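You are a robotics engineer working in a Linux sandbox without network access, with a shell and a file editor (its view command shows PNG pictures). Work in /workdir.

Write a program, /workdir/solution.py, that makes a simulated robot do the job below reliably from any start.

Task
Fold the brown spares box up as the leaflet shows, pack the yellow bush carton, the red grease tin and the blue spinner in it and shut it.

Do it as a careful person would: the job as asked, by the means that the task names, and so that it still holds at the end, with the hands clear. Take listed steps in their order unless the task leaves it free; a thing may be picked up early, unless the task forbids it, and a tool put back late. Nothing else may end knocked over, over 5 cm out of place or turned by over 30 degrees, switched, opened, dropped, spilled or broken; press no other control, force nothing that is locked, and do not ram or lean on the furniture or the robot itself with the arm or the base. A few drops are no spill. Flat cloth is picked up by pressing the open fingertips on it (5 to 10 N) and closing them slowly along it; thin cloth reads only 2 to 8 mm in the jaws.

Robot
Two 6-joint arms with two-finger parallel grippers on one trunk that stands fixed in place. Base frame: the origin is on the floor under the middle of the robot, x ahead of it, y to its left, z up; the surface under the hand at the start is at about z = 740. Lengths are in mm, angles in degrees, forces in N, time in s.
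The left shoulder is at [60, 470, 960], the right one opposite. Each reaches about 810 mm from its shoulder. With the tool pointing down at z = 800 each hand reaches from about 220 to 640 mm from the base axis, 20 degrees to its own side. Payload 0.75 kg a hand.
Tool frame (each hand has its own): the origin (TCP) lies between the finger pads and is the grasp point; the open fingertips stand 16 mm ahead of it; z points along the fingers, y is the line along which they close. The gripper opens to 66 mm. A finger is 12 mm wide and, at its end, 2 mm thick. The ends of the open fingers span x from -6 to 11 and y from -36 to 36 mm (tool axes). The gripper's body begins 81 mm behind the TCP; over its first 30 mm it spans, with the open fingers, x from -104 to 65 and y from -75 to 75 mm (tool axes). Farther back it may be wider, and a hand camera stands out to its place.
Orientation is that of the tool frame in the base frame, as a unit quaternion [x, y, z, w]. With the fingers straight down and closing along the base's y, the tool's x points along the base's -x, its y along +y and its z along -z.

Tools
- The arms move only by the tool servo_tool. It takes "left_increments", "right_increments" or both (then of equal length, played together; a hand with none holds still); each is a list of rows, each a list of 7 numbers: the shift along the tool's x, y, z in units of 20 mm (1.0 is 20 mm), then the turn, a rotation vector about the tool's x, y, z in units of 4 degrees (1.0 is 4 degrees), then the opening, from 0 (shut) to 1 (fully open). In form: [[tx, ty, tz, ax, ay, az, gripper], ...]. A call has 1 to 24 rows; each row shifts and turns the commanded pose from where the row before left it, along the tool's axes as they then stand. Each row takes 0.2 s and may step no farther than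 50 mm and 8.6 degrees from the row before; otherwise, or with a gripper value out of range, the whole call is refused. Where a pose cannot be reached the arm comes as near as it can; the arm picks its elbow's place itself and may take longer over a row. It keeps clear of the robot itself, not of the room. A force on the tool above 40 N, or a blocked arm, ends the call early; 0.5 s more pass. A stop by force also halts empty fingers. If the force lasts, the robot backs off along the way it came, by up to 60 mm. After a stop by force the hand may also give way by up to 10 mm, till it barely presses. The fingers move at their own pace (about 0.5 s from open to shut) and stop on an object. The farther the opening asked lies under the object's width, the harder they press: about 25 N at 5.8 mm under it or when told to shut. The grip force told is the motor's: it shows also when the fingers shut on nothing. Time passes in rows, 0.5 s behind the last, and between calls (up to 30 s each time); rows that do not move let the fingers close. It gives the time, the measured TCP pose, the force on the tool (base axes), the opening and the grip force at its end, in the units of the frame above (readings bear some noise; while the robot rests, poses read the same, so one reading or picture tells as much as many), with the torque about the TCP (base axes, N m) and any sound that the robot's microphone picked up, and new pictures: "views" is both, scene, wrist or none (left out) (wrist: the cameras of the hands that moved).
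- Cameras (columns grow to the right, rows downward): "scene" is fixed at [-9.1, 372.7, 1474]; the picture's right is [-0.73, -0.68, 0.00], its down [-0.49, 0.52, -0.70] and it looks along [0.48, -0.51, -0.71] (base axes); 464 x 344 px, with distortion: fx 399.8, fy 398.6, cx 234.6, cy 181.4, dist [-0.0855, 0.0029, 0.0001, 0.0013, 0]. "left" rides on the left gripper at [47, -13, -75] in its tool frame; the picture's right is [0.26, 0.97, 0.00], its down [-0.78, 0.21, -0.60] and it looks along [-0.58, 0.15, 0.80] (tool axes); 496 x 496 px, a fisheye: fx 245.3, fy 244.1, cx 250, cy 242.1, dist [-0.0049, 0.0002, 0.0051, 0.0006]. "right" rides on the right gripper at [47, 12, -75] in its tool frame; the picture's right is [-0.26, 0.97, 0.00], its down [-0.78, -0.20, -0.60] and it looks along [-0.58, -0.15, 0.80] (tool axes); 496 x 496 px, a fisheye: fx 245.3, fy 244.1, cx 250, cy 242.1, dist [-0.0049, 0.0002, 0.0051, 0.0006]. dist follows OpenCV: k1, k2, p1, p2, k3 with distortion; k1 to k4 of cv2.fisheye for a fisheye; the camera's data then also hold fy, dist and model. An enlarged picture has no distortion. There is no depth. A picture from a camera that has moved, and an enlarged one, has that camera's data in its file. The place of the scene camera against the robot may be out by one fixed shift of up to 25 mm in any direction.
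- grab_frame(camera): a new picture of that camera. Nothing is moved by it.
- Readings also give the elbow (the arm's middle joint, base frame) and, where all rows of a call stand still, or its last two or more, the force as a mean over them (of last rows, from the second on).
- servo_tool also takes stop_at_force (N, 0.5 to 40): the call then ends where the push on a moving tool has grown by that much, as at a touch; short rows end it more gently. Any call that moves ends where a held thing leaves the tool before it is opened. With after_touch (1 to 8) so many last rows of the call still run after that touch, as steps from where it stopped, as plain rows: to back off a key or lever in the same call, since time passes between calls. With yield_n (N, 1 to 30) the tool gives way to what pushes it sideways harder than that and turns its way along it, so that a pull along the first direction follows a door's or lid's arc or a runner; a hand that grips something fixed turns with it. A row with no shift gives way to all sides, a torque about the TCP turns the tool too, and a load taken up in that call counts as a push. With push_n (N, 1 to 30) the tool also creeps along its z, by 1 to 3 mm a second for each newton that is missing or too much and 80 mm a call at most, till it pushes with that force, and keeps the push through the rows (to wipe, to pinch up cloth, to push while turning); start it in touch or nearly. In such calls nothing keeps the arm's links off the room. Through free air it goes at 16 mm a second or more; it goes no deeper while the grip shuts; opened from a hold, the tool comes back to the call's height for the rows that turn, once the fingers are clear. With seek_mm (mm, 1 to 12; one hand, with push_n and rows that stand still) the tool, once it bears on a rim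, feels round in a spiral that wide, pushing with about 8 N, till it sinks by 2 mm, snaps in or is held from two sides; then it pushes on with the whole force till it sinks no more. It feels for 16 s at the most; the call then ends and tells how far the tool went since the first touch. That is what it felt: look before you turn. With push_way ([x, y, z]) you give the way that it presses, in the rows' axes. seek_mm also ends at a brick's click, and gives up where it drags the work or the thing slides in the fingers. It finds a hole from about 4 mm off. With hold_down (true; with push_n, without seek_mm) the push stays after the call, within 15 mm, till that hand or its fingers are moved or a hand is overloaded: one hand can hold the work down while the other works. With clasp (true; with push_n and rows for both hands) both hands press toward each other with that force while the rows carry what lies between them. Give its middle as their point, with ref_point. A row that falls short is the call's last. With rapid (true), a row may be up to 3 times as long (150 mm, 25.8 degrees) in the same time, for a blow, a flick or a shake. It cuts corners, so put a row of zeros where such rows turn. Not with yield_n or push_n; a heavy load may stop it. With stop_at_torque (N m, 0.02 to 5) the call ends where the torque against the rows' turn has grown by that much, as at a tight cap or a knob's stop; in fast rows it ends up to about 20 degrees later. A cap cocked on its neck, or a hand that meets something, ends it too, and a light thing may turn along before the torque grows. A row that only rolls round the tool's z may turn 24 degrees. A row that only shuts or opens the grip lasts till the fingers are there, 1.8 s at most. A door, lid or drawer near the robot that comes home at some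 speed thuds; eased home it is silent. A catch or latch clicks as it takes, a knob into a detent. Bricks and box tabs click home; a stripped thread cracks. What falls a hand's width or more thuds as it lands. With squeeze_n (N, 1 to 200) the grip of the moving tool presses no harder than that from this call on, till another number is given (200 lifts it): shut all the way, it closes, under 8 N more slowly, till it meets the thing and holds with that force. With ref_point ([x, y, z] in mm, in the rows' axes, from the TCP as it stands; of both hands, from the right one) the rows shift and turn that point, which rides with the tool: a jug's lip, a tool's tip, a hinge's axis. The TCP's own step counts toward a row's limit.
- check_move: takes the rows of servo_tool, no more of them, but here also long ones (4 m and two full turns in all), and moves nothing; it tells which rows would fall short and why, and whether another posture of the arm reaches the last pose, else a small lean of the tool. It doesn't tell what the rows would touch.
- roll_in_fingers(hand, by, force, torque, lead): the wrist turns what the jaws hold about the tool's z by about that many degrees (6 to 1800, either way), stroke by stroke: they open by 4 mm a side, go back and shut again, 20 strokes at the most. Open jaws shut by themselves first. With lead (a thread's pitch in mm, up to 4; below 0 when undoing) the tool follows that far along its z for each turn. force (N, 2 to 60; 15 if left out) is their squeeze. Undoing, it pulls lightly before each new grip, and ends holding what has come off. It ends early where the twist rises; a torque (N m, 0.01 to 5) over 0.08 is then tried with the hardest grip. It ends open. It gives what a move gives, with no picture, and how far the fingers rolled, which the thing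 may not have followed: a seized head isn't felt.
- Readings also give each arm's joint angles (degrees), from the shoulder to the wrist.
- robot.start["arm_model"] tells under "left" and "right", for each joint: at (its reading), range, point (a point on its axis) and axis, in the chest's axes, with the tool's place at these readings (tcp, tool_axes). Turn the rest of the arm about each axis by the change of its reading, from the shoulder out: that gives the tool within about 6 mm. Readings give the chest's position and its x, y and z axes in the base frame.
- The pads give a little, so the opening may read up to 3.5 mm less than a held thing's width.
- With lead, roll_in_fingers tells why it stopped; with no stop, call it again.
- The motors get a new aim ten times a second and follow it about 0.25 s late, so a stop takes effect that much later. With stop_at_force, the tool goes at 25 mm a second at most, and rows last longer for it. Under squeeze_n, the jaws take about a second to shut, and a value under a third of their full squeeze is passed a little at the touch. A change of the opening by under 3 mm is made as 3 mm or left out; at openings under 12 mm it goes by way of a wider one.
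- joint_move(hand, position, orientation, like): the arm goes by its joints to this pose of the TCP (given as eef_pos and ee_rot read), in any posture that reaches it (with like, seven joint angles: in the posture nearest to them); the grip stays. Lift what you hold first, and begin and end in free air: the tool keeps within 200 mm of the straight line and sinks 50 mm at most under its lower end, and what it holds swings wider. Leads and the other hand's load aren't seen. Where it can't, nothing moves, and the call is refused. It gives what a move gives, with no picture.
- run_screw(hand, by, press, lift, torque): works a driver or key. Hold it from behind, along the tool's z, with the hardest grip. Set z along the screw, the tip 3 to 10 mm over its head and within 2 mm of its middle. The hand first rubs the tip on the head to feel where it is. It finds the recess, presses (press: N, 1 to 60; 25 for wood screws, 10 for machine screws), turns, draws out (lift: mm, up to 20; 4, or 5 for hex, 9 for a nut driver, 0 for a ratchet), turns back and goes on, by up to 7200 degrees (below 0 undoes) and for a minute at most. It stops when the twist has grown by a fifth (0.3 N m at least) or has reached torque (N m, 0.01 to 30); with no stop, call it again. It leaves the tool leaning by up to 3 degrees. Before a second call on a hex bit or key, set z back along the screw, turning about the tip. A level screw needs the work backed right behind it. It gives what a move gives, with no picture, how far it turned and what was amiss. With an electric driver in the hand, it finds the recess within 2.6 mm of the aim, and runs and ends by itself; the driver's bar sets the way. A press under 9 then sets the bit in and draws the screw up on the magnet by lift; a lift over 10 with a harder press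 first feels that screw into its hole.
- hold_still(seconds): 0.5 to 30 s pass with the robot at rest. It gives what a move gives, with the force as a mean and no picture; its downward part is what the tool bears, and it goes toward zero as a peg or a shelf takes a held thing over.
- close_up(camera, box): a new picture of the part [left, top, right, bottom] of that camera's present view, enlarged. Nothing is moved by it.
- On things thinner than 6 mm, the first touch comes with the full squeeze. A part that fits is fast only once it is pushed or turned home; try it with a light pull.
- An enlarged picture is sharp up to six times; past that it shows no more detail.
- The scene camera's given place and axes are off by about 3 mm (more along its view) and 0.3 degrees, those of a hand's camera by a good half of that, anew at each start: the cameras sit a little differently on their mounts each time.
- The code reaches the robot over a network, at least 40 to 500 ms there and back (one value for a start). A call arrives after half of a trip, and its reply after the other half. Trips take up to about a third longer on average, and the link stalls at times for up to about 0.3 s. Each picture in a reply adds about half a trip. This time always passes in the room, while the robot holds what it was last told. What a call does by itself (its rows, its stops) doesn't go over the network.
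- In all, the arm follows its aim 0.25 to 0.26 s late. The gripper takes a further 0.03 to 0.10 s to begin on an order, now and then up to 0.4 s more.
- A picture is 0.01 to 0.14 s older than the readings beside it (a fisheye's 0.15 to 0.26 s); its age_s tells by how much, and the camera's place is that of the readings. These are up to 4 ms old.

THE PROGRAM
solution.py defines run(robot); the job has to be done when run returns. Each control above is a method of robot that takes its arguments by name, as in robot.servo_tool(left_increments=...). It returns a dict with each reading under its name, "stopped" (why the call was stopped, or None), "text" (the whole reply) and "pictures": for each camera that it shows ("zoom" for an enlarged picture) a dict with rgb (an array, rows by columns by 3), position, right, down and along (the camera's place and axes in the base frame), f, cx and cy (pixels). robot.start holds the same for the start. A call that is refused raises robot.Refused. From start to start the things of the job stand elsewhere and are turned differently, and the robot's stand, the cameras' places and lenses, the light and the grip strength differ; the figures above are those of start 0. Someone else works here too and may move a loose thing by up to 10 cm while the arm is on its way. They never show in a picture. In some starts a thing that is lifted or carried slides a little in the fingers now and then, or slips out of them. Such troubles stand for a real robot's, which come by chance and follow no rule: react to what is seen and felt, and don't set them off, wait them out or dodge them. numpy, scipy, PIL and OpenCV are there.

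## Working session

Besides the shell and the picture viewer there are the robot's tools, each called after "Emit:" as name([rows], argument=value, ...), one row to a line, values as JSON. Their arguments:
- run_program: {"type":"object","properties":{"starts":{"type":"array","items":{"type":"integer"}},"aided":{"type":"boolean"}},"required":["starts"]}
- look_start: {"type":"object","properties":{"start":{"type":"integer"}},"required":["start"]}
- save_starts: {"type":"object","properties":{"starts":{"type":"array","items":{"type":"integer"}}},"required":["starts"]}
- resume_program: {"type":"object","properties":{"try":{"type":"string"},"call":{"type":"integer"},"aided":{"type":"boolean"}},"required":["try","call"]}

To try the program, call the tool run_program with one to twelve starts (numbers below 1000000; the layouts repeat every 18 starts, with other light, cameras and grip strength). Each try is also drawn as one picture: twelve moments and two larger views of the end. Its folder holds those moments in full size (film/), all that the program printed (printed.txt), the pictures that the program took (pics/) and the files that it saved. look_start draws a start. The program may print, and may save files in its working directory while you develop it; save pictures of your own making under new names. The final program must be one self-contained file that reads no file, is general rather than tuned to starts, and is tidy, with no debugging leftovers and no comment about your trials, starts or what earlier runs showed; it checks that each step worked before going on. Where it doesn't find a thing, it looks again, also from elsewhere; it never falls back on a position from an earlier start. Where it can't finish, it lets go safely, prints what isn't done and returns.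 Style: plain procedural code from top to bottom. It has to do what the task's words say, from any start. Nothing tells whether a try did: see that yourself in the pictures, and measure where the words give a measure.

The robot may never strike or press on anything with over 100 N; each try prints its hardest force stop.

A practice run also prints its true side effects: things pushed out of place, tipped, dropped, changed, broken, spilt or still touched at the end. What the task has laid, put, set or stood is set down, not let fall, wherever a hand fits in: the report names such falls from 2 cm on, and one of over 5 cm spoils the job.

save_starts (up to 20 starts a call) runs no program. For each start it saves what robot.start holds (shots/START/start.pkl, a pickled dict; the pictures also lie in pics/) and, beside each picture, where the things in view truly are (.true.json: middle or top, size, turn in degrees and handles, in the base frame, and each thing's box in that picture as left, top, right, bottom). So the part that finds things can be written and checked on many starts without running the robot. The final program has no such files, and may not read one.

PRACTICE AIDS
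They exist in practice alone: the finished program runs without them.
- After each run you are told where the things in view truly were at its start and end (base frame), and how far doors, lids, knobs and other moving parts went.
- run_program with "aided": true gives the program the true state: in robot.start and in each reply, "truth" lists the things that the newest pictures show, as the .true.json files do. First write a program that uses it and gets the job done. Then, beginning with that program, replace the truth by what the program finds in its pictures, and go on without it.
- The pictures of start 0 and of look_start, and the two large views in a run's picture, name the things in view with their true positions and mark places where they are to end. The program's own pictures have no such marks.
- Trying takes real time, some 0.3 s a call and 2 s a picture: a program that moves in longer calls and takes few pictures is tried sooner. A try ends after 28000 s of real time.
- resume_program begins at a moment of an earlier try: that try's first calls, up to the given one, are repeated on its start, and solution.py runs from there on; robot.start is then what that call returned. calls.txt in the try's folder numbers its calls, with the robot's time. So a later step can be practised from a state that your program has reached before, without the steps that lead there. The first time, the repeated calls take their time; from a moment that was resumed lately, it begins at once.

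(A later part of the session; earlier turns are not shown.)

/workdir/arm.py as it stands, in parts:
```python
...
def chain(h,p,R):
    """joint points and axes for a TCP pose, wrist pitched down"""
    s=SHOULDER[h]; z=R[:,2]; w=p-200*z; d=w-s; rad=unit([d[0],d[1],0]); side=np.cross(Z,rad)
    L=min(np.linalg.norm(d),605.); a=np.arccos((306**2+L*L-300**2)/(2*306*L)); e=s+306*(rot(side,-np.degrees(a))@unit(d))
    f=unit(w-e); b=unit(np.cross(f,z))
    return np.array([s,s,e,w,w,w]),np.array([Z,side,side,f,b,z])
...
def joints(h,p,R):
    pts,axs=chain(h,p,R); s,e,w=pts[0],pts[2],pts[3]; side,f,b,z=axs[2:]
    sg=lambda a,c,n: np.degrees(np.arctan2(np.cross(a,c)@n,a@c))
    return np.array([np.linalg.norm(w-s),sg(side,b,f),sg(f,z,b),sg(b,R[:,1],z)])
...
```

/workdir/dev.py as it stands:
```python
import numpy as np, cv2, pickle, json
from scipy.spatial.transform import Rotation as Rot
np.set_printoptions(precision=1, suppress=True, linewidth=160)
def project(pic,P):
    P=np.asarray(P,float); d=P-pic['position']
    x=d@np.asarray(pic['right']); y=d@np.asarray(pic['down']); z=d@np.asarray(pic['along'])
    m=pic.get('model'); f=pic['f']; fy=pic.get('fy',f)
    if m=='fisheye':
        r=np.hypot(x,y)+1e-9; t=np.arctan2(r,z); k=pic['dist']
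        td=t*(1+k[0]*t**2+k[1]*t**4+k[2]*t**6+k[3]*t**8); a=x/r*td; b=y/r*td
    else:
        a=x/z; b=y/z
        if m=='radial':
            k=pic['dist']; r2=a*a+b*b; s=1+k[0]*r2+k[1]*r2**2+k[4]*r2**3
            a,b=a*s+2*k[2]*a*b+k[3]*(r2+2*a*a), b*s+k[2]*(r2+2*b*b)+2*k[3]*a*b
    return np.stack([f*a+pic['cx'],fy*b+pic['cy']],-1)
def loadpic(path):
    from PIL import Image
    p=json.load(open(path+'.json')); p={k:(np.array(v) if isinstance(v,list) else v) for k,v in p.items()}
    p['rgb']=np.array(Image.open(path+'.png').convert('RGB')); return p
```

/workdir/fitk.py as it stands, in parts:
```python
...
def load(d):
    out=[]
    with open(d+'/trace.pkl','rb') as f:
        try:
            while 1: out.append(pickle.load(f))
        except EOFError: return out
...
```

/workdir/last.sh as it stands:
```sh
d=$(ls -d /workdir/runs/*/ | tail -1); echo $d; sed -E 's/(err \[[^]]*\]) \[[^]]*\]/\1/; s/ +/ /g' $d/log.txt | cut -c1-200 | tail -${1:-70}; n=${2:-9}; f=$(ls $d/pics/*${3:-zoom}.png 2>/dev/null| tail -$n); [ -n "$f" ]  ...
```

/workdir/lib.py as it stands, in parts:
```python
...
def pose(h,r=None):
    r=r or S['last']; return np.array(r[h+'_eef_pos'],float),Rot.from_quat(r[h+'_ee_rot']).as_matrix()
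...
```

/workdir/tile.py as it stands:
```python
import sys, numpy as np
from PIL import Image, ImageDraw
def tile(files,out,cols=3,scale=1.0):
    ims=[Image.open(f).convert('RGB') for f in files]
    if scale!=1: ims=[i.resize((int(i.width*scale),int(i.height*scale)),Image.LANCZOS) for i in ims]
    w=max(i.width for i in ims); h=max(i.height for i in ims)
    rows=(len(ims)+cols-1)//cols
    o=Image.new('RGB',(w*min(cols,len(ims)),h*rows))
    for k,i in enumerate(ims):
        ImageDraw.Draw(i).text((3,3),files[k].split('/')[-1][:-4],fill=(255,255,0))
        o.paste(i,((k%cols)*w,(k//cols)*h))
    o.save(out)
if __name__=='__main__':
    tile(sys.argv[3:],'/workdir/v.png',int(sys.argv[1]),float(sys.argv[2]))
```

```bash
cd /workdir && ./last.sh 70 6 | sed -E 's/ (fw|in|eFB|eNB|eNF|eFF|top)=[0-9]+//g'
```

```text
/workdir/runs/084_start11/
38.23644538301736
423 sync r [ 1.4 -321.9 126.7] err [ 1.4 -0.3 2.2] F [ 2. -0. 3.] g 29.9 0.1 | box[-0. -0. 0.] y3 t0 wF=91 sF=91 tk=78 wN=93 sN=90
425 behind r [ -0.2 -239.8 103.6] err [-0.2 1.9 -0.8] F [ 7. -0. -9.] g 0.0 19.7 | box[-0. -0. 0.] y3 t0 bk=38 wF=91 sF=91 tk=78 wN=93 sN=90
426 up r [ -1.7 -93.4 185.7] err [-1.7 1.6 -0.6] F [-8. -5. 1.] g 0.0 20.0 | box[-0. -0. 0.] y3 t0 bk=84 wF=91 sF=91 lid=6 tk=78 wN=93 sN=90
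== mark 426 
427 over r [ -1. -27.8 172.4] err [-1. 1.3 -1.4] F [-8. -9. 1.] g 0.0 20.2 | box[ 1. -0. 0.] y3 t0 bk=90 wF=91 sF=91 lid=26 tk=78 wN=93 sN=90
428 over r [ -0.6 -8.7 161.2] err [-0.6 0.1 -0.7] F [-8. -9. 2.] g 0.0 20.2 | box[ 1. -0. 0.] y3 t0 bk=90 wF=91 sF=91 lid=36 tk=78 wN=93 sN=90
429 over r [ -0.5 4.9 150. ] err [-0.5 -1. 0. ] F [-8. -9. 2.] g 0.0 20.2 | box[ 1. -0. 0.] y3 t0 bk=90 wF=91 sF=91 lid=43 tk=78 wN=93 sN=90
430 over r [ -0.8 18.5 135.2] err [-0.8 -0.2 -1. ] F [-9. -9. 3.] g 0.0 20.2 | box[ 1. -0. 0.] y3 t0 bk=90 wF=91 sF=91 lid=52 tk=78 wN=93 sN=90
== mark 431 
433 aside l [ 2.2 105.8 80.9] err [ 2.2 -2.2 -1.1] F [ 1. -1. 4.] g 0.0 20.3 | box[ 1. -0. 1.] y3 t0 bk=90 wF=91 sF=91 lid=52 tk=78 wN=93 sN=90
434 over r [-1.2 38.5 98.6] err [-1.2 -1.1 -0.9] F [-10. -11. 1.] g 0.0 19.4 | box[1. 1. 0.] y2 t0 bk=90 wF=91 sF=91 lid=70 tk=78 wN=93 sN=90
435 tuck l [ 4.9 68.8 78.4] err [ 4.9 -1.2 -1.6] F [-8. 6. 4.] g 0.0 20.1 | box[1. 1. 0.] y2 t0 bk=86 wF=91 sF=91 lid=75 tk=103 wN=93 sN=90
437 enter r [-0.6 43.3 77.4] err [-0.6 -1.8 -4.1] F [-6. -8. 3.] g 0.0 20.1 | box[ 0. -2. 0.] y3 t0 bk=87 wF=91 sF=91 lid=84 tk=95 wN=93 sN=90
437 l [ 4. 71.9 60.8] err [ 4. -2.1 -1.2] F [1. 0. 4.] g 0.0 20.4 | box[ 0. -2. 0.] y3 t0 bk=87 wF=91 sF=91 lid=84 tk=95 wN=93 sN=90
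438 away l [ 1. 127.3 88.2] err [ 1. -2.7 -1.8] F [ 8. -4. -9.] g 0.0 20.6 | box[ 0. -2. 0.] y3 t0 bk=87 wF=91 sF=91 lid=84 tk=92 wN=93 sN=90
== mark 439 
440 over r [-0.8 45.6 64.8] err [-0.8 -1.9 -2.8] F [ -9. -11. 3.] g 0.0 19.6 | box[ 0. -2. 0.] y3 t0 bk=87 wF=91 sF=91 lid=88 tk=90 wN=93 sN=90
441 over r [-0.9 46.4 50.2] err [-0.9 -2.1 -3.3] F [-10. -11. 4.] g 0.0 19.3 | box[ 0. -2. 0.] y3 t0 bk=88 wF=91 sF=91 lid=94 tk=86 wN=93 sN=90
442 press8 r [-1.2 46.1 48.4] err [-0.2 -0.3 -1.8] F [8. 9. 6.] g 0.0 19.4 | box[ 0. -2. 0.] y3 t0 bk=88 wF=91 sF=91 lid=95 tk=85 wN=93 sN=90
443 press16 r [-1.5 45.7 47.9] err [-0.4 -0.4 -0.5] F [10. 14. 10.] g 0.0 19.6 | box[-1. -3. 0.] y3 t0 bk=88 wF=91 sF=91 lid=95 tk=85 wN=93 sN=90
444 press24 r [-1.8 45.1 47.7] err [-0.2 -0.5 -0.2] F [ 9. 13. 18.] g 0.0 19.9 | box[-1. -3. 0.] y3 t0 bk=88 wF=91 sF=91 lid=95 tk=85 wN=93 sN=90
446 lifted r [-0.7 45.7 79.3] err [1.1 0.4 0.9] F [ 2. 2. -8.] g 0.0 20.2 | box[-1. -3. 0.] y3 t0 bk=88 wF=91 sF=91 lid=94 tk=85 wN=92 sN=90
447 off r [ 0.6 -101.4 229.1] err [ 0.6 -1.4 -0.9] F [11. 8. -0.] g 0.0 20.0 | box[-1. -3. 0.] y3 t0 bk=88 wF=91 sF=91 lid=94 tk=85 wN=92 sN=90
448 r [ -0.7 -102.4 229.5] err [-0.7 -2.4 -0.5] F [ 8. 6. -1.] g 0.0 19.5 | box[-1. -3. 0.] y3 t0 bk=88 wF=91 sF=91 lid=94 tk=85 wN=92 sN=90
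```

View /workdir/v.png

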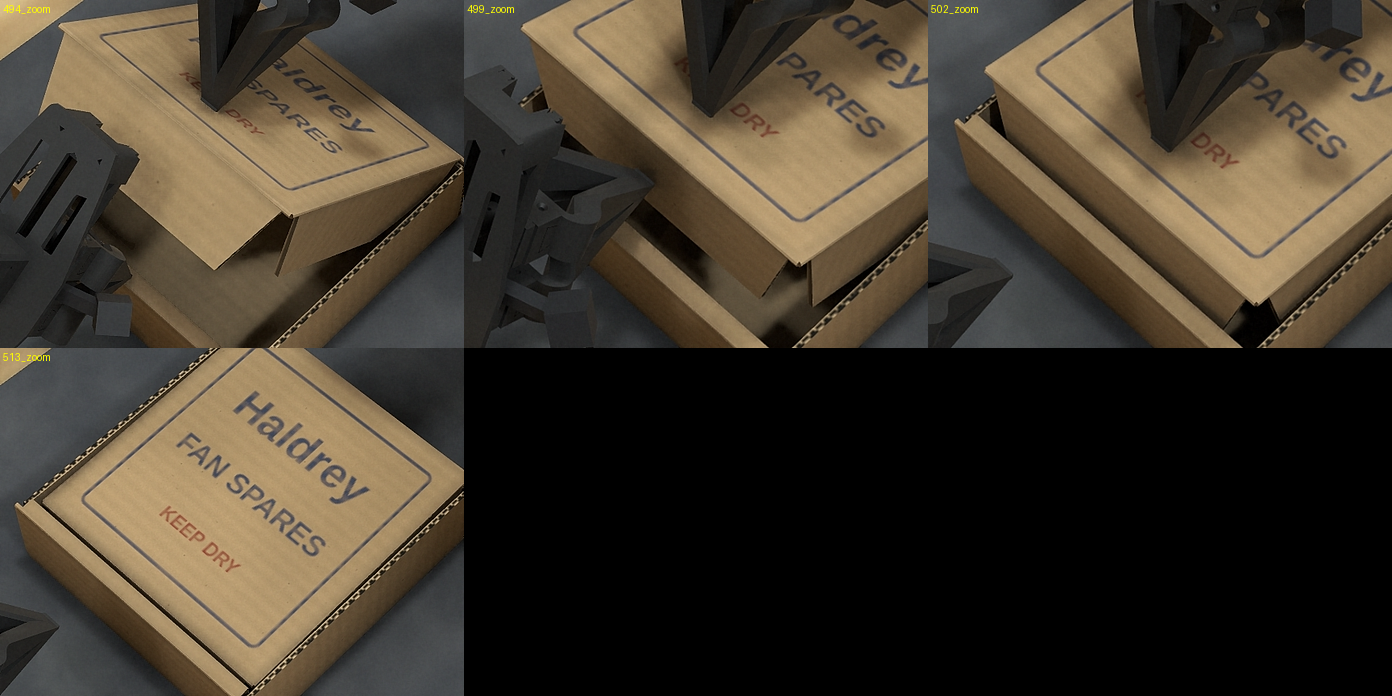

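```bash
cd /workdir && python3 tile.py 3 1 shots/1/pics/000_scene.png shots/1/pics/000_left.png shots/8/pics/000_left.png shots/2/pics/000_scene.png shots/2/pics/000_left.png shots/16/pics/000_left.png && python3 - <<'EOF'
import json
for k in range(18):
    T={}
    for c in('scene','left','right'):
        for t in json.load(open(f'shots/{k}/pics/000_{c}.true.json'))['things']: T[t['name']]=t
    print(k,'board',T['black work board']['centre'][:2],[ (n.split()[0],T[n]['centre'],T[n].get('tilt')) for n in('yellow bush carton','red grease tin','blue spinner') if n in T],[n for n in T if 'spares' not in n and n not in('yellow bush carton','red grease tin','blue spinner','black work board')])
print(json.load(open('shots/1/pics/000_scene.json')))
print([t for t in json.load(open('shots/1/pics/000_left.true.json'))['things'] if 'spares' not in t['name']][:3])
EOF
```

```text
0 board [454.0, -198.0] [('yellow', [297.0, 60.0, 758.0], 0), ('red', [481.0, 205.0, 755.0], 15), ('blue', [314.0, 159.0, 758.0], 0)] ['purple plug', 'red plug', 'white plug']
1 board [444.0, -253.0] [('yellow', [610.0, 48.0, 758.0], 0), ('red', [434.0, 106.0, 758.0], 0), ('blue', [320.0, 90.0, 758.0], 0)] ['purple plug']
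2 board [449.0, -239.0] [('yellow', [503.0, -4.0, 758.0], 0), ('red', [467.0, 133.0, 758.0], 0), ('blue', [300.0, 7.0, 758.0], 0)] ['purple plug']
3 board [456.0, -124.0] [('yellow', [607.0, 166.0, 758.0], 0), ('red', [542.0, 183.0, 758.0], 0), ('blue', [352.0, 223.0, 758.0], 0)] ['purple plug', 'red plug']
4 board [456.0, -124.0] [('yellow', [623.0, 227.0, 758.0], 0), ('red', [438.0, 184.0, 758.0], 0), ('blue', [319.0, 104.0, 758.0], 0)] []
5 board [397.0, -194.0] [('yellow', [379.0, 84.0, 758.0], 0), ('red', [523.0, 62.0, 758.0], 0), ('blue', [372.0, 201.0, 757.0], 23)] ['purple plug']
6 board [417.0, -91.0] [('yellow', [287.0, 175.0, 758.0], 0), ('red', [419.0, 208.0, 758.0], 0), ('blue', [423.0, 275.0, 758.0], 0)] []
7 board [411.0, -184.0] [('yellow', [554.0, 187.0, 758.0], 0), ('red', [396.0, 172.0, 758.0], 0), ('blue', [527.0, 52.0, 758.0], 0)] []
8 board [455.0, -150.0] [('yellow', [617.0, 204.0, 758.0], 0), ('red', [352.0, 255.0, 755.0], 15), ('blue', [336.0, 170.0, 758.0], 0)] ['purple plug', 'red plug', 'white plug']
9 board [445.0, -126.0] [('yellow', [550.0, 176.0, 758.0], 0), ('red', [492.0, 177.0, 758.0], 0), ('blue', [298.0, 150.0, 758.0], 0)] ['purple plug']
10 board [352.0, -150.0] [('yellow', [511.0, 118.0, 758.0], 0), ('red', [347.0, 226.0, 758.0], 0), ('blue', [492.0, 247.0, 756.0], 19)] ['purple plug', 'red plug']
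11 board [402.0, -150.0] [('yellow', [435.0, 186.0, 758.0], 0), ('red', [329.0, 254.0, 755.0], 14), ('blue', [360.0, 171.0, 758.0], 0)] ['purple plug']
12 board [364.0, -194.0] [('yellow', [513.0, 110.0, 758.0], 0), ('red', [408.0, 173.0, 758.0], 0), ('blue', [311.0, 127.0, 758.0], 0)] []
13 board [416.0, -93.0] [('yellow', [491.0, 203.0, 758.0], 0), ('red', [307.0, 148.0, 758.0], 0), ('blue', [351.0, 270.0, 758.0], 0)] ['purple plug']
14 board [405.0, -102.0] [('yellow', [549.0, 270.0, 758.0], 0), ('red', [482.0, 282.0, 758.0], 0), ('blue', [545.0, 166.0, 758.0], 0)] ['purple plug', 'red plug']
15 board [470.0, -184.0] [('yellow', [329.0, 201.0, 758.0], 0), ('red', [562.0, 153.0, 758.0], 0), ('blue', [383.0, 93.0, 758.0], 0)] []
16 board [402.0, -138.0] [('yellow', [538.0, 190.0, 758.0], 0), ('red', [350.0, 255.0, 757.0], 23), ('blue', [407.0, 146.0, 758.0], 0)] ['purple plug', 'red plug']
17 board [396.0, -194.0] [('yellow', [385.0, 131.0, 758.0], 0), ('red', [509.0, 39.0, 758.0], 0), ('blue', [282.0, 26.0, 758.0], 0)] []
{'position': [282.5, -753.1, 1566.6], 'right': [0.9554, -0.2953, 0.0], 'down': [-0.2329, -0.7537, -0.6146], 'along': [0.1815, 0.5872, -0.7888], 'f': 341.4, 'cx': 234.6, 'cy': 181.4, 'fy': 340.4, 'dist': [-0.0855, 0.0029, 0.0001, 0.0013, 0], 'model': 'radial', 'age_s': 0.077}
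[{'name': 'yellow bush carton', 'centre': [610.0, 48.0, 758.0], 'size': [56.0, 36.0, 20.0], 'yaw': -142.0, 'tilt': 0, 'foot_top_z': [748.0, 768.0], 'box': [181, 267, 209, 296]}, {'name': 'red grease tin', 'centre': [434.0, 106.0, 758.0], 'size': [44.0, 44.0, 20.0], 'yaw': -144.0, 'tilt': 0, 'foot_top_z': [748.0, 768.0], 'box': [227, 204, 253, 230]}, {'name': 'blue spinner', 'centre': [320.0, 90.0, 758.0], 'size': [42.0, 42.0, 20.0], 'yaw': -81.0, 'tilt': 0, 'foot_top_z': [748.0, 768.0], 'box': [232, 139, 260, 167]}]
```

View /workdir/v.png

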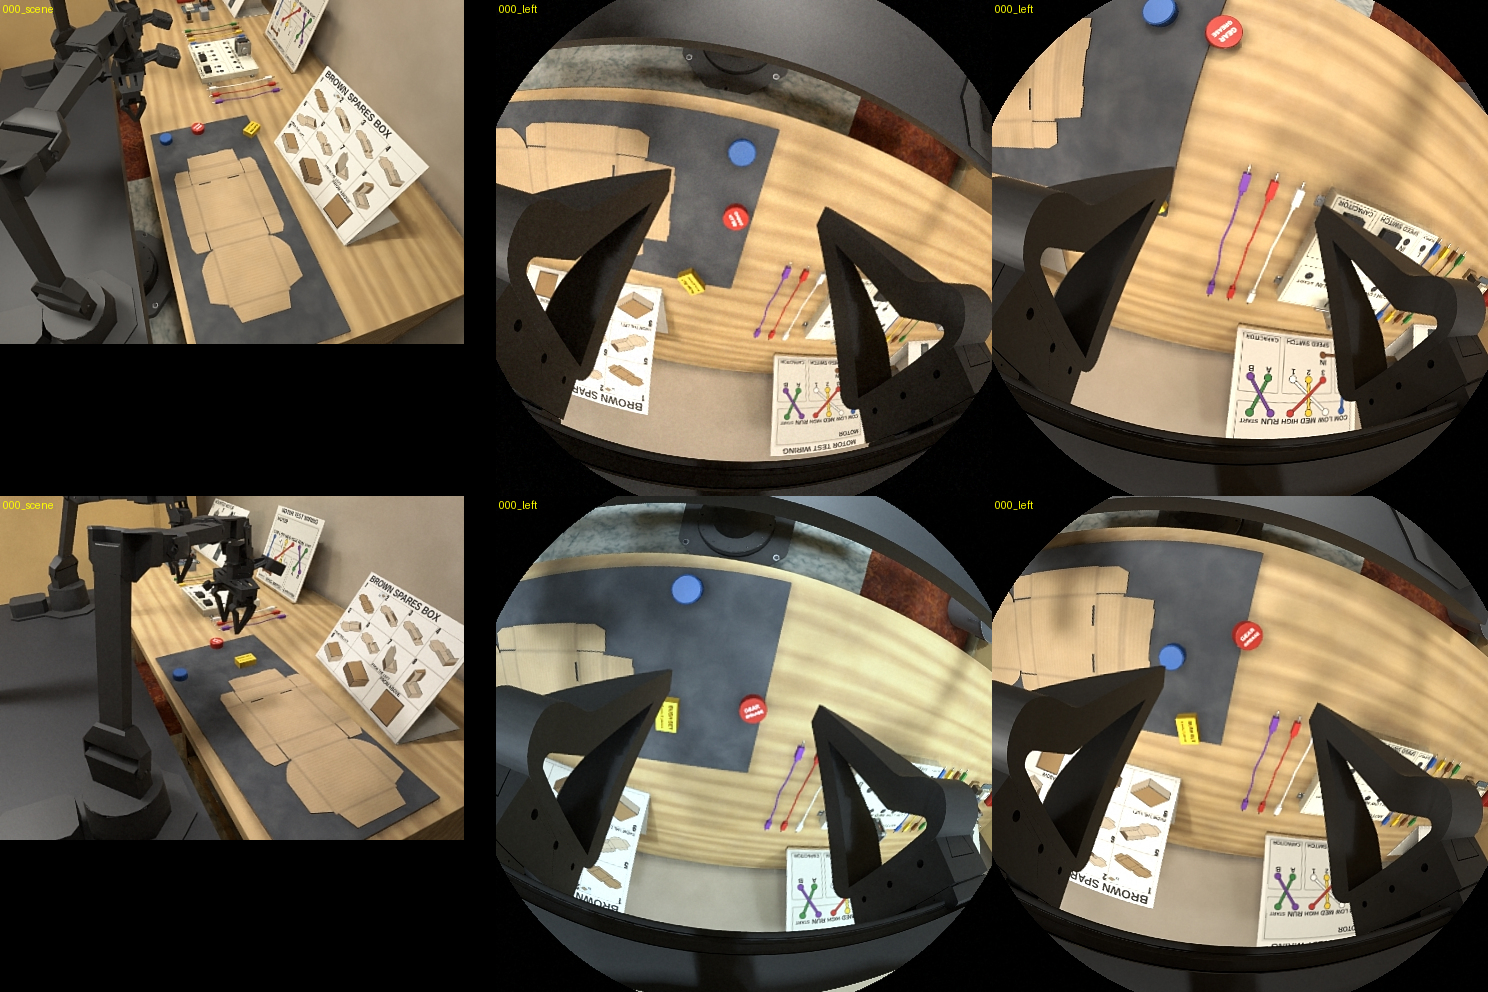

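```bash
cd /workdir && python3 tile.py 6 .62 $(for k in $(seq 0 17); do echo shots/$k/pics/000_scene.png; done) && python3 - <<'EOF'
import json
for k in range(18):
    j=json.load(open(f'shots/{k}/pics/000_scene.json')); print(k,j['position'],j['along'],j['f'])
EOF
```

```text
0 [-9.1, 372.7, 1474.0] [0.4798, -0.5106, -0.7135] 399.8
1 [282.5, -753.1, 1566.6] [0.1815, 0.5872, -0.7888] 341.4
2 [51.2, -913.2, 1371.2] [0.3521, 0.7482, -0.5624] 392.0
3 [255.6, -972.9, 1711.1] [0.1446, 0.7068, -0.6924] 443.7
4 [363.4, -631.1, 1560.0] [0.1361, 0.6041, -0.7852] 328.7
5 [-244.1, -1024.8, 2114.4] [0.347, 0.5407, -0.7663] 443.7
6 [-132.0, -571.0, 1871.6] [0.3684, 0.4715, -0.8012] 443.7
7 [373.2, -619.2, 1600.8] [0.0984, 0.5311, -0.8416] 311.7
8 [-47.7, 418.0, 1514.6] [0.5188, -0.4425, -0.7314] 386.6
9 [199.9, -934.3, 1748.3] [0.1378, 0.6827, -0.7175] 443.7
10 [317.4, -800.0, 1365.1] [0.0985, 0.7813, -0.6164] 337.1
11 [37.6, 306.1, 1574.1] [0.4015, -0.383, -0.832] 384.1
12 [-134.1, 406.5, 1342.8] [0.5673, -0.5795, -0.5851] 443.7
13 [-175.1, -936.0, 1527.4] [0.4274, 0.7251, -0.5399] 443.7
14 [284.5, -596.5, 1531.8] [0.1946, 0.5934, -0.781] 312.0
15 [382.8, 685.8, 1378.2] [0.0034, -0.8094, -0.5873] 353.1
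16 [-94.4, -668.8, 1885.8] [0.3336, 0.5015, -0.7982] 443.7
17 [409.8, 601.4, 1364.0] [-0.0473, -0.8046, -0.592] 344.8
```

View /workdir/v.png

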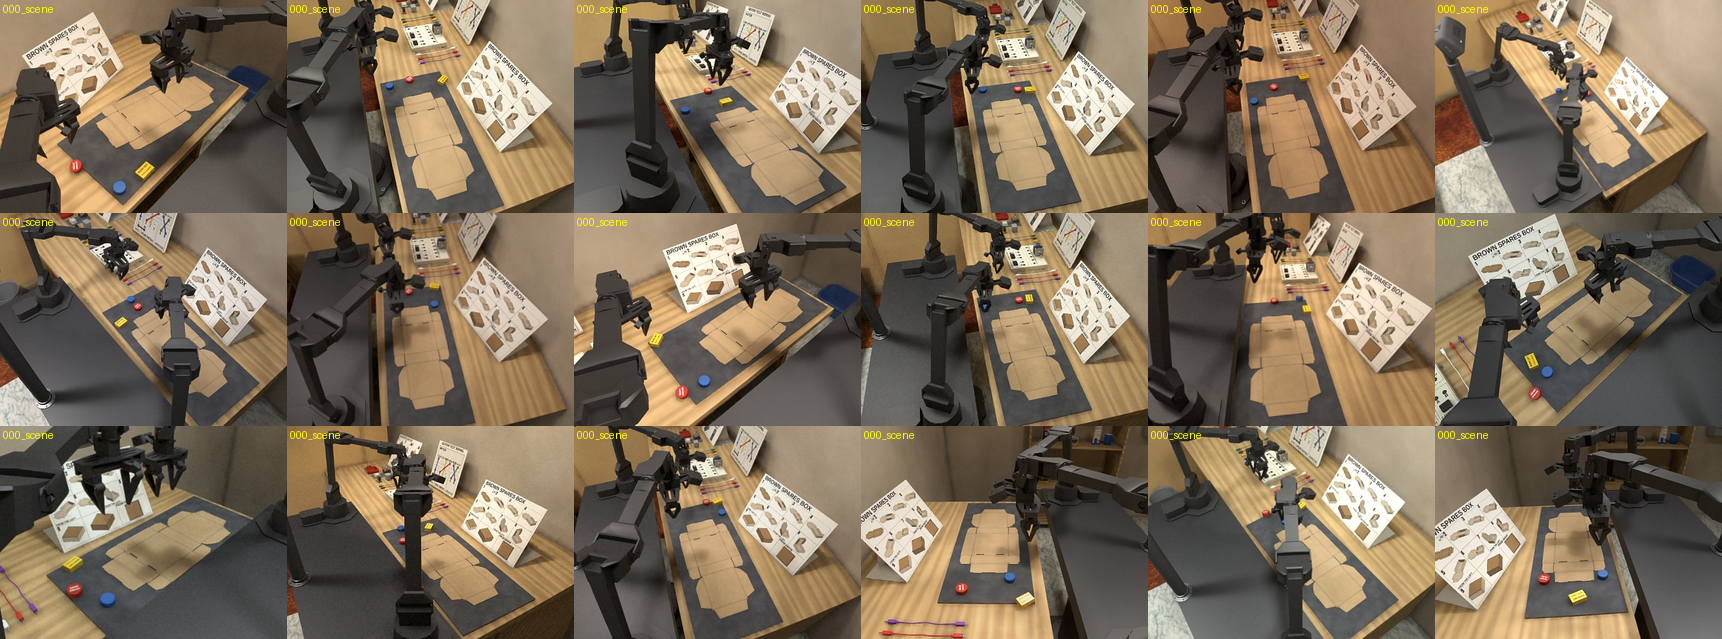

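```bash
cd /workdir && cat > t3.py <<'EOF'
from dev import *
from PIL import Image, ImageDraw
import json
ims=[]
for k in(10,12,17,5,0,15):
    pic=loadpic(f'shots/{k}/pics/000_scene'); T={t['name']:t for t in json.load(open(f'shots/{k}/pics/000_scene.true.json'))['things']}; b=T['black work board']['centre']
    s=.8; X,Y=np.meshgrid(np.arange(b[0]+400,b[0]-250,-1/s),np.arange(b[1]+450,b[1]-450,-1/s),indexing='ij')
    q=project(pic,np.stack([X,Y,0*X+740],-1)).astype(np.float32); im=Image.fromarray(cv2.remap(pic['rgb'],q[...,0],q[...,1],cv2.INTER_LINEAR)); d=ImageDraw.Draw(im)
    for x in(175,225,275): d.line([0,(400-x)*s,720,(400-x)*s],fill=(0,255,255))
    d.line([450*s,0,450*s,520],fill=(0,255,0)); d.text((2,2),f'{k} {b}',fill=(255,0,0)); ims.append(np.array(im))
Image.fromarray(np.vstack([np.hstack(ims[i:i+3]) for i in(0,3)])).resize((1620,780)).save('v.png')
EOF
python3 t3.py
```

```text
(no output)
```

View /workdir/v.png

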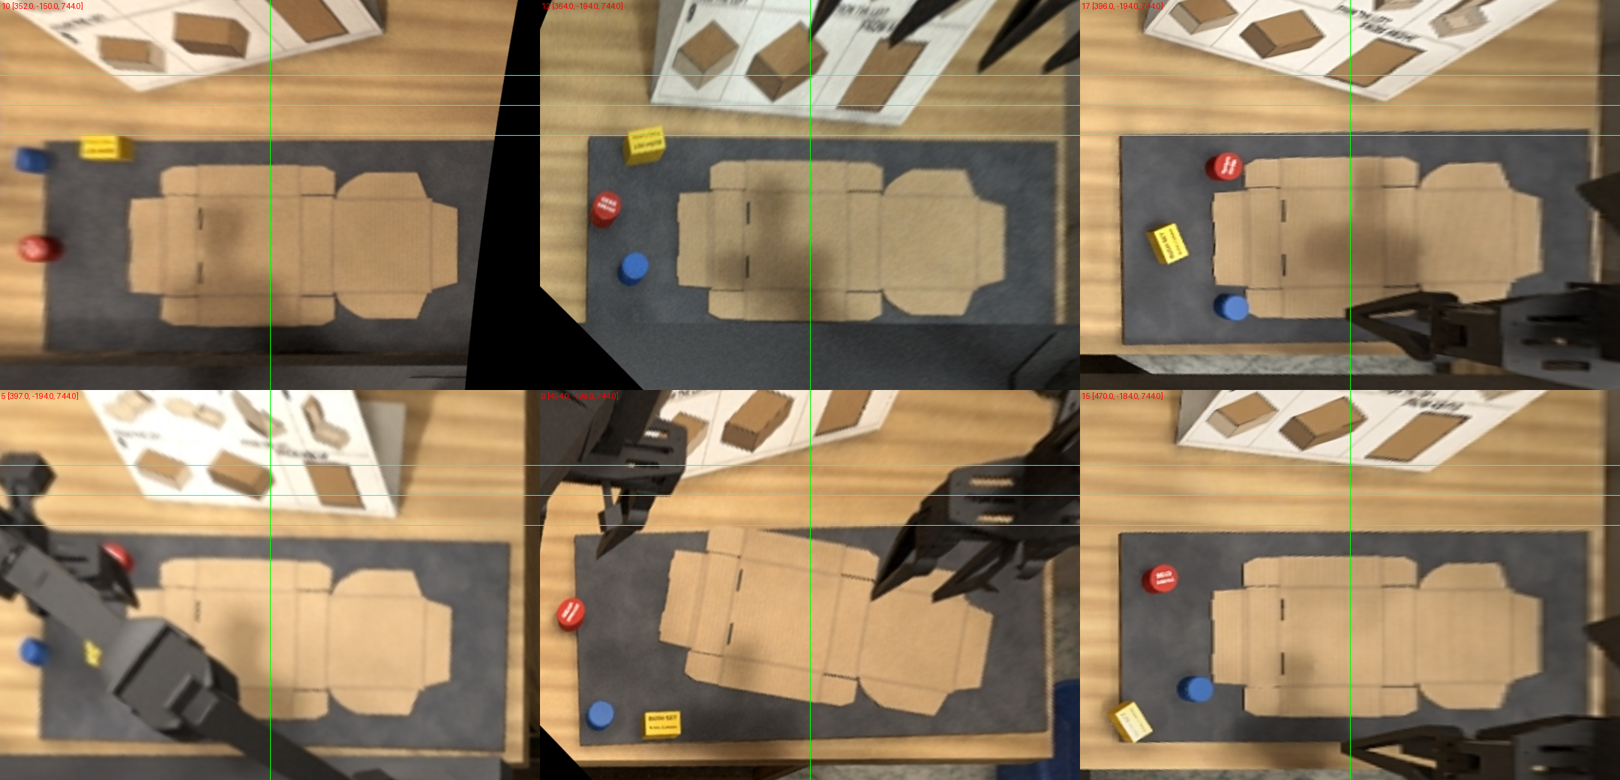

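```bash
cd /workdir && for d in runs/080_*; do echo $d $(stat -c '%y' $d/state_*.pkl | sort | head -1 | cut -c12-19) $(stat -c '%y' $d/log.txt | cut -c12-19) $(stat -c '%y' $d/film.png | cut -c12-19) $(ls $d/pics | grep -c png); done; tail -3 runs/080_start16/calls.txt | cut -c1-200; grep -n " grip \| over " runs/080_start16/log.txt | head -6 | cut -c1-150
cat > t4.py <<'EOF'
from back import *
rows=[]
for d in('083_start11','080_start16'):
    f=open(f'runs/{d}/trace.pkl','rb')
    while True:
        try: n,ps,cmd,last=pickle.load(f)
        except EOFError: break
        for h in ps:
            p,R=pose(h,last); pts,axs=chain(h,p,R); j=joints(h,p,R); s,e,w=pts[0],pts[2],pts[3]
            rows.append((h[0],np.array(last[h+'_joint angles']),np.array([np.degrees(np.arctan2(*(w-s)[[1,0]])),np.degrees(np.arccos((e-s)[2]/306)),np.degrees(np.arccos(axs[3]@(e-s)/306)),*j[1:]])))
for r in rows[::14]: print(*r)
print(last.keys())
EOF
python3 t4.py
```

```text
runs/080_start12 15:49:25 15:53:13 00:00:00 15
runs/080_start16 15:49:26 15:54:31 00:00:00 15
runs/080_start5 15:49:22 15:53:08 00:00:00 15
runs/080_start8 15:49:24 15:53:49 00:00:00 15
134 289.6 s servo_tool
135 290.9 s servo_tool
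136 292.6 s servo_tool
4:30 grip l [140.6 277.4   0.8] err [-3.  -0.9 -2.7] [ 0.1  0.3 -0.6] F [ 3. -2.  4.] g 35.0 8.4 | box[-0.  1.  0.] y1 t0 
5:31 over l [-88.8 552.1   6.5] err [-0.8  1.2 -0. ] [ 0.   0.1 -0.4] F [3. 0. 5.] g 35.0 8.2 | box[-0.  1.  0.] y1 t0 
6:38 grip l [-45.  349.7   0.4] err [-2.2  1.9 -2.1] [ 0.2  0.2 -0. ] F [1. 0. 4.] g 42.6 7.8 | box[-0.  1.  0.] y1 t0 
8:40 over l [-88.3 472.1   7.7] err [1.5 1.2 1.2] [ 0.2  0.2 -0.3] F [ 3. -1.  6.] g 0.0 0.8 | box[-0.  1.  0.] y1 t0 
9:47 grip l [ 12.2 235.3   2.8] err [ 0.7 -2.1 -0.7] [-0.2 -0.  -0.4] F [-4.  4.  3.] g 41.6 8.3 | box[-0.  1.  0.] y1 t0 
10:48 over l [-92.1 391.9   5.7] err [-0.4  0.9 -0.8] [ 0.2 -0.2  0.2] F [ 2. -1.  5.] g 41.6 8.3 | box[-0.  1.  0.] y1 t0 
r [ 19.3  30.3   0.   60.8  21.6  90.4 -62.5] [ 19.3  41.5  49.6  21.7  90.3 -62.5]
r [ 15.9   5.5   0.  142.1  79.   50.3 -49.5] [ 15.9  16.7 130.9  79.1  50.3 -49.6]
r [ 38.5   6.6   0.  110.6  15.   57.5 122.5] [ 38.5  17.8  99.4  14.8  57.6 122.7]
r [  6.1   7.1   0.  128.5  74.7  48.  -44.6] [  6.1  18.3 117.3  74.6  48.  -44.4]
l [ 45.9  37.8   0.   83.7  54.2  37.2 -82.5] [-45.8  49.   72.6 -54.2  37.2  82.4]
l [ 37.6  22.2   0.  116.4  -2.8  42.3 -50.8] [-37.6  33.4 105.2   2.7  42.3  50.7]
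l [ 37.2  19.7   0.  131.7  -2.8  29.3 -51.4] [-37.2  30.9 120.5   2.8  29.2  51.3]
r [ 36.3  59.3   0.   51.2  20.4  60.9 -65.5] [ 36.3  70.4  40.2  20.6  60.8 -65.5]
r [ 62.5  36.3   0.   95.6   0.7  38.6 147.5] [ 62.5  47.5  84.5   0.8  38.5 147.5]
r [ 62.3  29.8   0.   94.2   0.6  46.5 147.6] [ 62.3  41.   82.9   0.6  46.7 147.5]
r [ 50.6  48.    0.   75.5  26.   70.1 126.3] [ 50.6  59.2  64.4  26.   70.1 126.3]
r [ 53.4  41.6   0.   79.8   2.8  50.  136.8] [ 53.4  52.8  68.6   2.7  50.1 136.9]
dict_keys(['stopped', 'text', 'time', 'left_eef_pos', 'left_ee_rot', 'left_ft_force', 'left_torque', 'left_finger_gap', 'left_gripper_force', 'left_joint angles', 'left_elbow', 'right_eef_pos', 'right_ee_rot', 'right_ft_force', 'right_torque', 'right_finger_gap', 'right_gripper_force', 'right_joint angles', 'right_elbow', "left joints allow a turn about the tool's z of", 'chest position', 'chest axes'])
```

```bash
cd /workdir && for s in 5 16; do sed -E 's/ +/ /g' runs/080_start$s/log.txt | grep -A32 " hold l" | cut -c1-150 | sed -E 's/box\[[^]]*\] y-?[0-9]+ t0//'; done
```

```text
83 hold l [45.1 50. 3.5] err [ 0.1 0.3 -0. ] [-0.1 -0.2 0.1] F [ 9. -7. 23.] g 0.0 22.3 |  
87 down r [-103.4 -46.4 3.2] err [ 0.1 -1.4 1.9] [-0.3 -0.1 1.4] F [ 5. 7. 18.] g 66.0 0.3 |  
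 outer tip low by 2.075754871372066
88 pinch r [-101.2 -47.8 3.2] err [-0.1 -2.2 -0.1] [-0.4 -0. 1.6] F [ 0. 5. 16.] g 59.8 8.4 |  
89 lean r [-98.1 -51.9 5.1] err [ 3.1 -4.9 -0.1] [-0.2 0.1 0.1] F [-1. 2. 16.] g 47.3 0.8 |  sN=1
90 off r [-102.6 -48.4 66. ] err [-1.4 -1.3 0.8] [-0.2 0.1 -0.1] F [ 0. 0. -7.] g 65.8 0.0 |  sN=1
97 down r [-104.5 -46.7 3.2] err [-1. -1.7 2. ] [-0.3 -0.1 1.4] F [ 4. 7. 20.] g 66.0 0.4 |  sN=1
 outer tip low by 2.1131617519859773
98 pinch r [-101.8 -47.9 2.9] err [ 0.3 -2. -0.5] [-0.4 -0.1 1.5] F [ 0. 5. 17.] g 59.5 7.8 |  sN=1
99 lean r [-102.8 -49.1 5. ] err [-0.9 -1.9 0.1] [-0.1 -0. 1.1] F [-4. 0. 17.] g 58.0 8.4 |  sN=5
100 lean r [-102.2 -49.2 7. ] err [-0.6 -2. 0. ] [ 0.1 -0.4 1.1] F [-4. 1. 15.] g 58.0 8.7 |  sN=10
101 lean r [-101.6 -48.9 9.1] err [-0.3 -1.7 0.1] [ 0.2 -0.6 1. ] F [-6. -2. 15.] g 57.7 9.0 |  sN=14
102 lean r [-101.2 -48.7 10.8] err [-0.4 -1.6 -0.2] [ 0.4 -0.6 0.8] F [-8. -5. 19.] g 57.2 8.3 |  sN=18
103 lean r [-100.2 -49. 12.8] err [-0.1 -1.8 -0.2] [ 0.2 -0.9 0.7] F [-9. -6. 19.] g 56.9 9.0 |  sN=22
104 lean r [-99.3 -48.5 14.7] err [-0. -1.3 -0.2] [ 0.3 -0.8 0.5] F [-5. -1. 18.] g 56.4 8.0 |  sN=27
105 lean r [-98.7 -48.3 16.5] err [-0.3 -1.1 -0.2] [ 0.3 -1. 0.4] F [-9. -7. 20.] g 55.6 7.7 |  sN=31
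106 lean r [-91.2 -48.1 14.1] err [ 6.1 -1. -4.3] [ 0.2 -1.2 -1.4] F [-3. -1. 12.] g 37.4 0.1 |  sN=11
107 off r [-97.7 -46.9 81.1] err [-0.5 0.3 2.7] [0.1 0.1 0.2] F [ 8. 12. -4.] g 66.0 0.0 |  sN=11
 !! hands 98 low 87 platform-x 193
110 beside r [-102.7 -46. 6.7] err [-2.1 -1. 0. ] [-0. 0.2 0.2] F [-6. -9. 3.] g 60.3 0.1 |  sN=11
112 fold r [-33.6 -43.4 46.2] err [-2.8 1.6 1.9] [0.5 0. 0.3] F [-10. -9. 4.] g 60.6 1.1 |  sN=114
113 off r [-70.7 -44.3 93.4] err [-1.5 0.7 2.4] [-0.2 0.2 -0.1] F [-0. -0. -8.] g 60.3 0.0 |  sN=58
== mark 113 
119 beside r [-79.9 -44.4 33.7] err [-1. 0.6 1.2] [ 0.3 0.2 -0.1] F [ -7. -10. 2.] g 60.3 0.0 |  sN=58
120 fold r [-21.7 -44.2 27.9] err [-2.3 0.8 3. ] [0.1 0.1 0.7] F [-12. -13. 10.] g 61.1 2.0 |  eNB=-10 eNF=-10 sN=140
121 fold r [-20.7 -44.1 26.9] err [-1.4 0.9 2. ] [0.1 0.1 0.3] F [-12. -12. 12.] g 61.1 2.3 |  eNB=-16 eNF=-16 sN=142
122 held r [-19.6 -43.7 25.9] err [-0.2 1.3 1. ] [0.1 0.1 0.5] F [-11. -11. 10.] g 61.1 2.5 |  eNB=-23 eNF=-23 sN=144
123 off r [-68.4 -45.3 84.9] err [ 0.8 -0.3 2.3] [-0.2 -0.2 0.2] F [ 0. -1. -8.] g 60.3 0.0 |  eNB=-10 eNF=-10 sN=86
rest 86.0
== mark 126 
77 hold l [44.4 51.5 3.3] err [-0. 0.5 -0.1] [ 0.1 0. -0. ] F [ 0. -0. 24.] g 0.0 0.1 |  
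84 down r [-104.3 -47.3 -0.1] err [-0.8 -2.3 -1.4] [-0.9 0.2 1.3] F [ 2. 2. 19.] g 66.0 0.3 |  
 outer tip low by 1.7118941782222845
85 pinch r [-101.4 -48.1 -0.1] err [ 0.5 -1.6 0. ] [-0.7 0.1 1.3] F [ 3. 9. 22.] g 58.7 9.5 |  
86 lean r [-101.2 -48.5 1.7] err [ 0.3 -1. 0.1] [-0.4 -0.2 1.3] F [-3. 1. 19.] g 58.7 8.8 |  sN=4
87 lean r [-101. -48.5 3.7] err [ 0.3 -1. 0.1] [-0.2 -0.3 1.4] F [-4. -1. 19.] g 58.7 8.7 |  sN=9
88 lean r [-100.5 -48.8 5.7] err [ 0.4 -1.3 -0. ] [ 0. -0.5 1.3] F [-6. -3. 21.] g 58.4 7.5 |  sN=13
89 lean r [-99.7 -48.6 7.9] err [ 0.7 -1.1 0.3] [ 0.1 -0.4 1.1] F [-4. 0. 22.] g 58.1 9.5 |  sN=18
90 lean r [-97.2 -48.1 9.3] err [ 2.6 -0.7 -0.3] [ 0.2 -0.5 -0.1] F [-7. -6. 21.] g 54.1 0.1 |  sN=4
91 lean r [-87.9 -49.4 7.4] err [11.1 -2. -4.1] [ 0.5 -1.3 -1.4] F [-1. 1. 11.] g 32.3 0.0 |  sN=4
92 off r [-98.5 -48.7 71.1] err [ 0.5 -1.2 -0.4] [-0.3 0. 0.1] F [ 7. 12. -5.] g 66.0 0.1 |  sN=4
98 down r [-105. -47.5 -0.1] err [-1.5 -2.5 -1.4] [-0.8 0.1 1.8] F [ 4. 9. 17.] g 66.0 0.2 |  sN=4
 outer tip low by 1.8430521590295847
99 pinch r [-101.6 -48.3 -0.2] err [ 1. -1.9 -0. ] [-0.6 -0. 1.4] F [ 3. 9. 20.] g 58.1 7.8 |  sN=4
100 lean r [-101.6 -48.8 1.8] err [ 0. -1.4 0.1] [-0.1 -0.2 1.1] F [-1. 4. 19.] g 57.8 8.4 |  sN=8
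101 lean r [-101.4 -48.7 3.5] err [ 0. -1.3 -0.2] [-0.3 -0.4 1.2] F [-5. -1. 18.] g 57.4 7.6 |  sN=12
102 lean r [-100.7 -48.9 5.9] err [ 0.5 -1.5 0.2] [-0.1 -0.2 1.2] F [-8. -5. 21.] g 57.1 9.4 |  sN=17
103 lean r [-100.2 -49.3 7.7] err [ 0.5 -1.9 0. ] [ 0.1 -0.5 1.1] F [-8. -6. 21.] g 56.8 8.5 |  sN=21
104 lean r [-99.3 -49.2 9.7] err [ 0.7 -1.8 0.1] [ 0.3 -0.4 1.1] F [-7. -4. 21.] g 56.4 9.7 |  sN=26
105 lean r [-98.3 -49.4 11.2] err [ 0.9 -2. -0.2] [ 0.3 -0.9 1. ] F [-10. -8. 22.] g 56.1 8.5 |  sN=30
106 lean r [-97.2 -49.2 12.8] err [ 1.1 -1.8 -0.4] [ 0.2 -0.8 1.1] F [-12. -12. 24.] g 55.4 9.3 |  sN=35
107 lean r [-96.5 -49.4 14.6] err [ 0.8 -2. -0.3] [ 0.5 -1.2 0.9] F [-12. -12. 24.] g 55.1 7.6 |  sN=39
108 lean r [-94.9 -49.5 16.2] err [ 1.1 -2.1 -0.2] [ 0.4 -1.2 0.9] F [-14. -15. 27.] g 54.5 9.1 |  sN=44
109 off r [-95.3 -46.7 75.7] err [ 0.7 0.7 -0.7] [ 0.1 0.1 -0. ] F [ 6. 12. -4.] g 65.7 0.1 |  sN=18
114 beside r [-97.6 -45.6 7.7] err [ 0.6 -0.6 -0.7] [-0.1 0.5 0.3] F [-5. -9. 3.] g 59.7 0.6 |  sN=18
116 fold r [-34.3 -44.8 38.9] err [-1.2 0.2 -1.3] [-0.4 0.4 0.2] F [-10. -11. 4.] g 60.1 1.8 |  sN=115
117 off r [-69.4 -44.6 87.8] err [-1.3 0.4 1.3] [-0.1 0.3 0.2] F [ 1. 2. -8.] g 59.4 0.0 |  sN=60
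== mark 117 
120 beside r [-76.6 -45.9 32.1] err [ 0.6 -0.9 -1.5] [-0.3 -0.1 0.3] F [-6. -8. 3.] g 59.4 0.0 |  sN=60
121 fold r [-18.5 -44.2 25.7] err [0.9 0.8 0.8] [-0.1 0.2 0.7] F [-12. -14. 12.] g 60.4 2.2 |  eNB=-12 eNF=-12 sN=141
122 fold r [-18.2 -44.2 25.4] err [1.1 0.8 0.6] [-0.2 0. 0.7] F [3. 5. 1.] g 60.4 2.7 |  eNB=-16 eNF=-16 sN=142
123 held r [-18.8 -44.1 26.7] err [0.6 0.9 1.9] [-0.2 -0. 0.5] F [1. 3. 1.] g 60.1 2.3 |  eNB=-13 eNF=-13 sN=140
124 off r [-67.9 -43.8 82.3] err [ 1.2 1.2 -0.4] [-0.2 0. 0.1] F [ 2. 2. -6.] g 59.4 0.0 |  eNB=-4 eNF=-4 sN=83
```

```bash
cd /workdir && cat > t5.py <<'EOF'
from dev import *
import json
np.set_printoptions(precision=2)
for k in range(18):
    pic=loadpic(f'shots/{k}/pics/000_left'); T={t['name']:t for t in json.load(open(f'shots/{k}/pics/000_left.true.json'))['things']}
    hsv=cv2.cvtColor(cv2.GaussianBlur(pic['rgb'],(0,0),.8).astype(np.float32)/255,cv2.COLOR_RGB2HSV); s=f'{k:2d}'
    for n in('yellow bush carton','red grease tin','blue spinner'):
        if n not in T: s+=' '*30; continue
        l,t,r,b=T[n]['box']; p=hsv[t:b,l:r].reshape(-1,3); p=p[p[:,2]>.3]; p=p[p[:,1]>=np.percentile(p[:,1],50)] if len(p) else np.zeros((1,3))
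        h=(p[:,0]+60)%360-60; s+=f' | {n[0]} h{np.median(h):4.0f} s{np.median(p[:,1]):.2f} v{np.median(p[:,2]):.2f}'
    X,Y=np.meshgrid(np.arange(290,400,2),np.arange(330,420,2)); q=project(pic,np.stack([X,Y,0*X+740],-1)).astype(np.float32); p=cv2.remap(hsv,q[...,0],q[...,1],0).reshape(-1,3); p=p[p[:,2]>.3]
    if len(p): s+=f' | table h{np.median(p[:,0]):.0f} s{np.median(p[:,1]):.2f}..{np.percentile(p[:,1],99):.2f} v{np.median(p[:,2]):.2f}'
    print(s)
EOF
python3 t5.py; python3 -c "
import pickle; s=pickle.load(open('/workdir/shots/1/start.pkl','rb')); print({k:(v if k!='rgb' else v.shape) for k,v in s['pictures']['left'].items()}); print(s.keys())"; grep -h ">>" runs/0[4-8]*/log.txt | sed -E 's/[0-9]+/N/g' | sort | uniq -c | sort -rn | head -20 | cut -c1-260
```

```text
 0 | y h  47 s0.55 v0.86 | r h   7 s0.68 v0.85 | b h 218 s0.45 v0.79 | table h36 s0.44..0.48 v0.87
 1 | y h  51 s0.70 v0.88 | r h   6 s0.71 v0.92 | b h 218 s0.51 v0.80 | table h35 s0.43..0.47 v0.95
 2 | y h  60 s0.60 v0.80 | r h   3 s0.62 v0.84 | b h 218 s0.54 v0.84 | table h54 s0.24..0.29 v0.92
 3 | y h  48 s0.80 v0.86 | r h   6 s0.73 v0.72 | b h 219 s0.57 v0.55 | table h37 s0.44..0.46 v0.70
 4 | y h  48 s0.80 v0.88 | r h   5 s0.68 v0.83 | b h 218 s0.43 v0.84 | table h36 s0.42..0.45 v0.89
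 5 | y h  57 s0.52 v0.87 | r h   5 s0.70 v0.75 | b h 217 s0.65 v0.68 | table h38 s0.38..0.42 v0.89
 6 | y h  53 s0.26 v0.91 | r h   4 s0.64 v0.91 | b h 218 s0.63 v0.83 | table h34 s0.41..0.43 v0.87
 7 | y h  49 s0.78 v0.93 | r h   5 s0.66 v0.82 | b h 218 s0.62 v0.76 | table h35 s0.43..0.45 v0.80
 8 | y h  40 s0.69 v0.56 | r h   5 s0.62 v0.95 | b h   0 s0.00 v0.00 | table h34 s0.41..0.44 v0.98
 9 | y h  48 s0.76 v0.82 | r h   5 s0.72 v0.74 | b h 220 s0.47 v0.69 | table h34 s0.43..0.46 v0.79
10 | y h  48 s0.75 v0.85 | r h   5 s0.62 v0.67 | b h 218 s0.64 v0.65 | table h34 s0.44..0.46 v0.71
11 | y h  50 s0.73 v0.96 | r h   5 s0.62 v0.83 | b h 219 s0.47 v0.81 | table h36 s0.42..0.44 v0.80
12 | y h  53 s0.70 v0.89 | r h   5 s0.67 v0.84 | b h 218 s0.56 v0.92 | table h36 s0.40..0.42 v0.94
13 | y h  48 s0.76 v0.84 | r h   7 s0.46 v0.86 | b h 219 s0.55 v0.57 | table h34 s0.46..0.48 v0.75
14 | y h  48 s0.76 v0.92 | r h   6 s0.77 v0.80 | b h 218 s0.60 v0.73 | table h32 s0.47..0.50 v0.93
15 | y h  52 s0.56 v0.94 | r h   6 s0.73 v0.75 | b h 217 s0.52 v0.80 | table h38 s0.40..0.44 v0.92
16 | y h  52 s0.73 v0.88 | r h   5 s0.72 v0.82 | b h 218 s0.55 v0.84 | table h37 s0.41..0.43 v0.85
17 | y h  52 s0.64 v0.96 | r h   5 s0.71 v0.72 | b h 220 s0.41 v0.82 | table h33 s0.45..0.47 v0.87
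{'position': array([ 231.4,   64.7, 1132.7]), 'right': array([-0.2535,  0.9672,  0.0154]), 'down': array([0.781 , 0.1952, 0.5932]), 'along': array([ 0.5707,  0.1624, -0.8049]), 'f': 245.3, 'cx': 250.0, 'cy': 242.1, 'fy': 244.1, 'dist': array([-0.0049,  0.0002,  0.0051,  0.0006]), 'model': 'fisheye', 'age_s': 0.243, 'rgb': (496, 496, 3)}
dict_keys(['stopped', 'text', 'time', 'left_eef_pos', 'left_ee_rot', 'left_ft_force', 'left_torque', 'left_finger_gap', 'left_gripper_force', 'left_joint angles', 'left_elbow', 'right_eef_pos', 'right_ee_rot', 'right_ft_force', 'right_torque', 'right_finger_gap', 'right_gripper_force', 'right_joint angles', 'right_elbow', 'chest position', 'chest axes', 'pictures', 'arm_model'])
      4    >> N stopped in row N (right hand): the force on the tool passed its limit at N N (the readings are from after the stop); the commanded pose is now the measured one
      3    >> N stopped in row N (left hand): the held thing left the tool; the commanded pose is now the measured one
      2    >> N stopped in row N (right hand): the held thing left the tool; the commanded pose is now the measured one
      2    >> N stopped in row N (left hand): the force on the tool passed its limit at N N (the readings are from after the stop); the commanded pose is now the measured one
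      1    >> N left hand out of reach, approached as far as the arm can: row N (row N: joint N at its end (N is at the shoulder); short by N.N mm and N.N degrees)
      1    >> N heard: click, click
```

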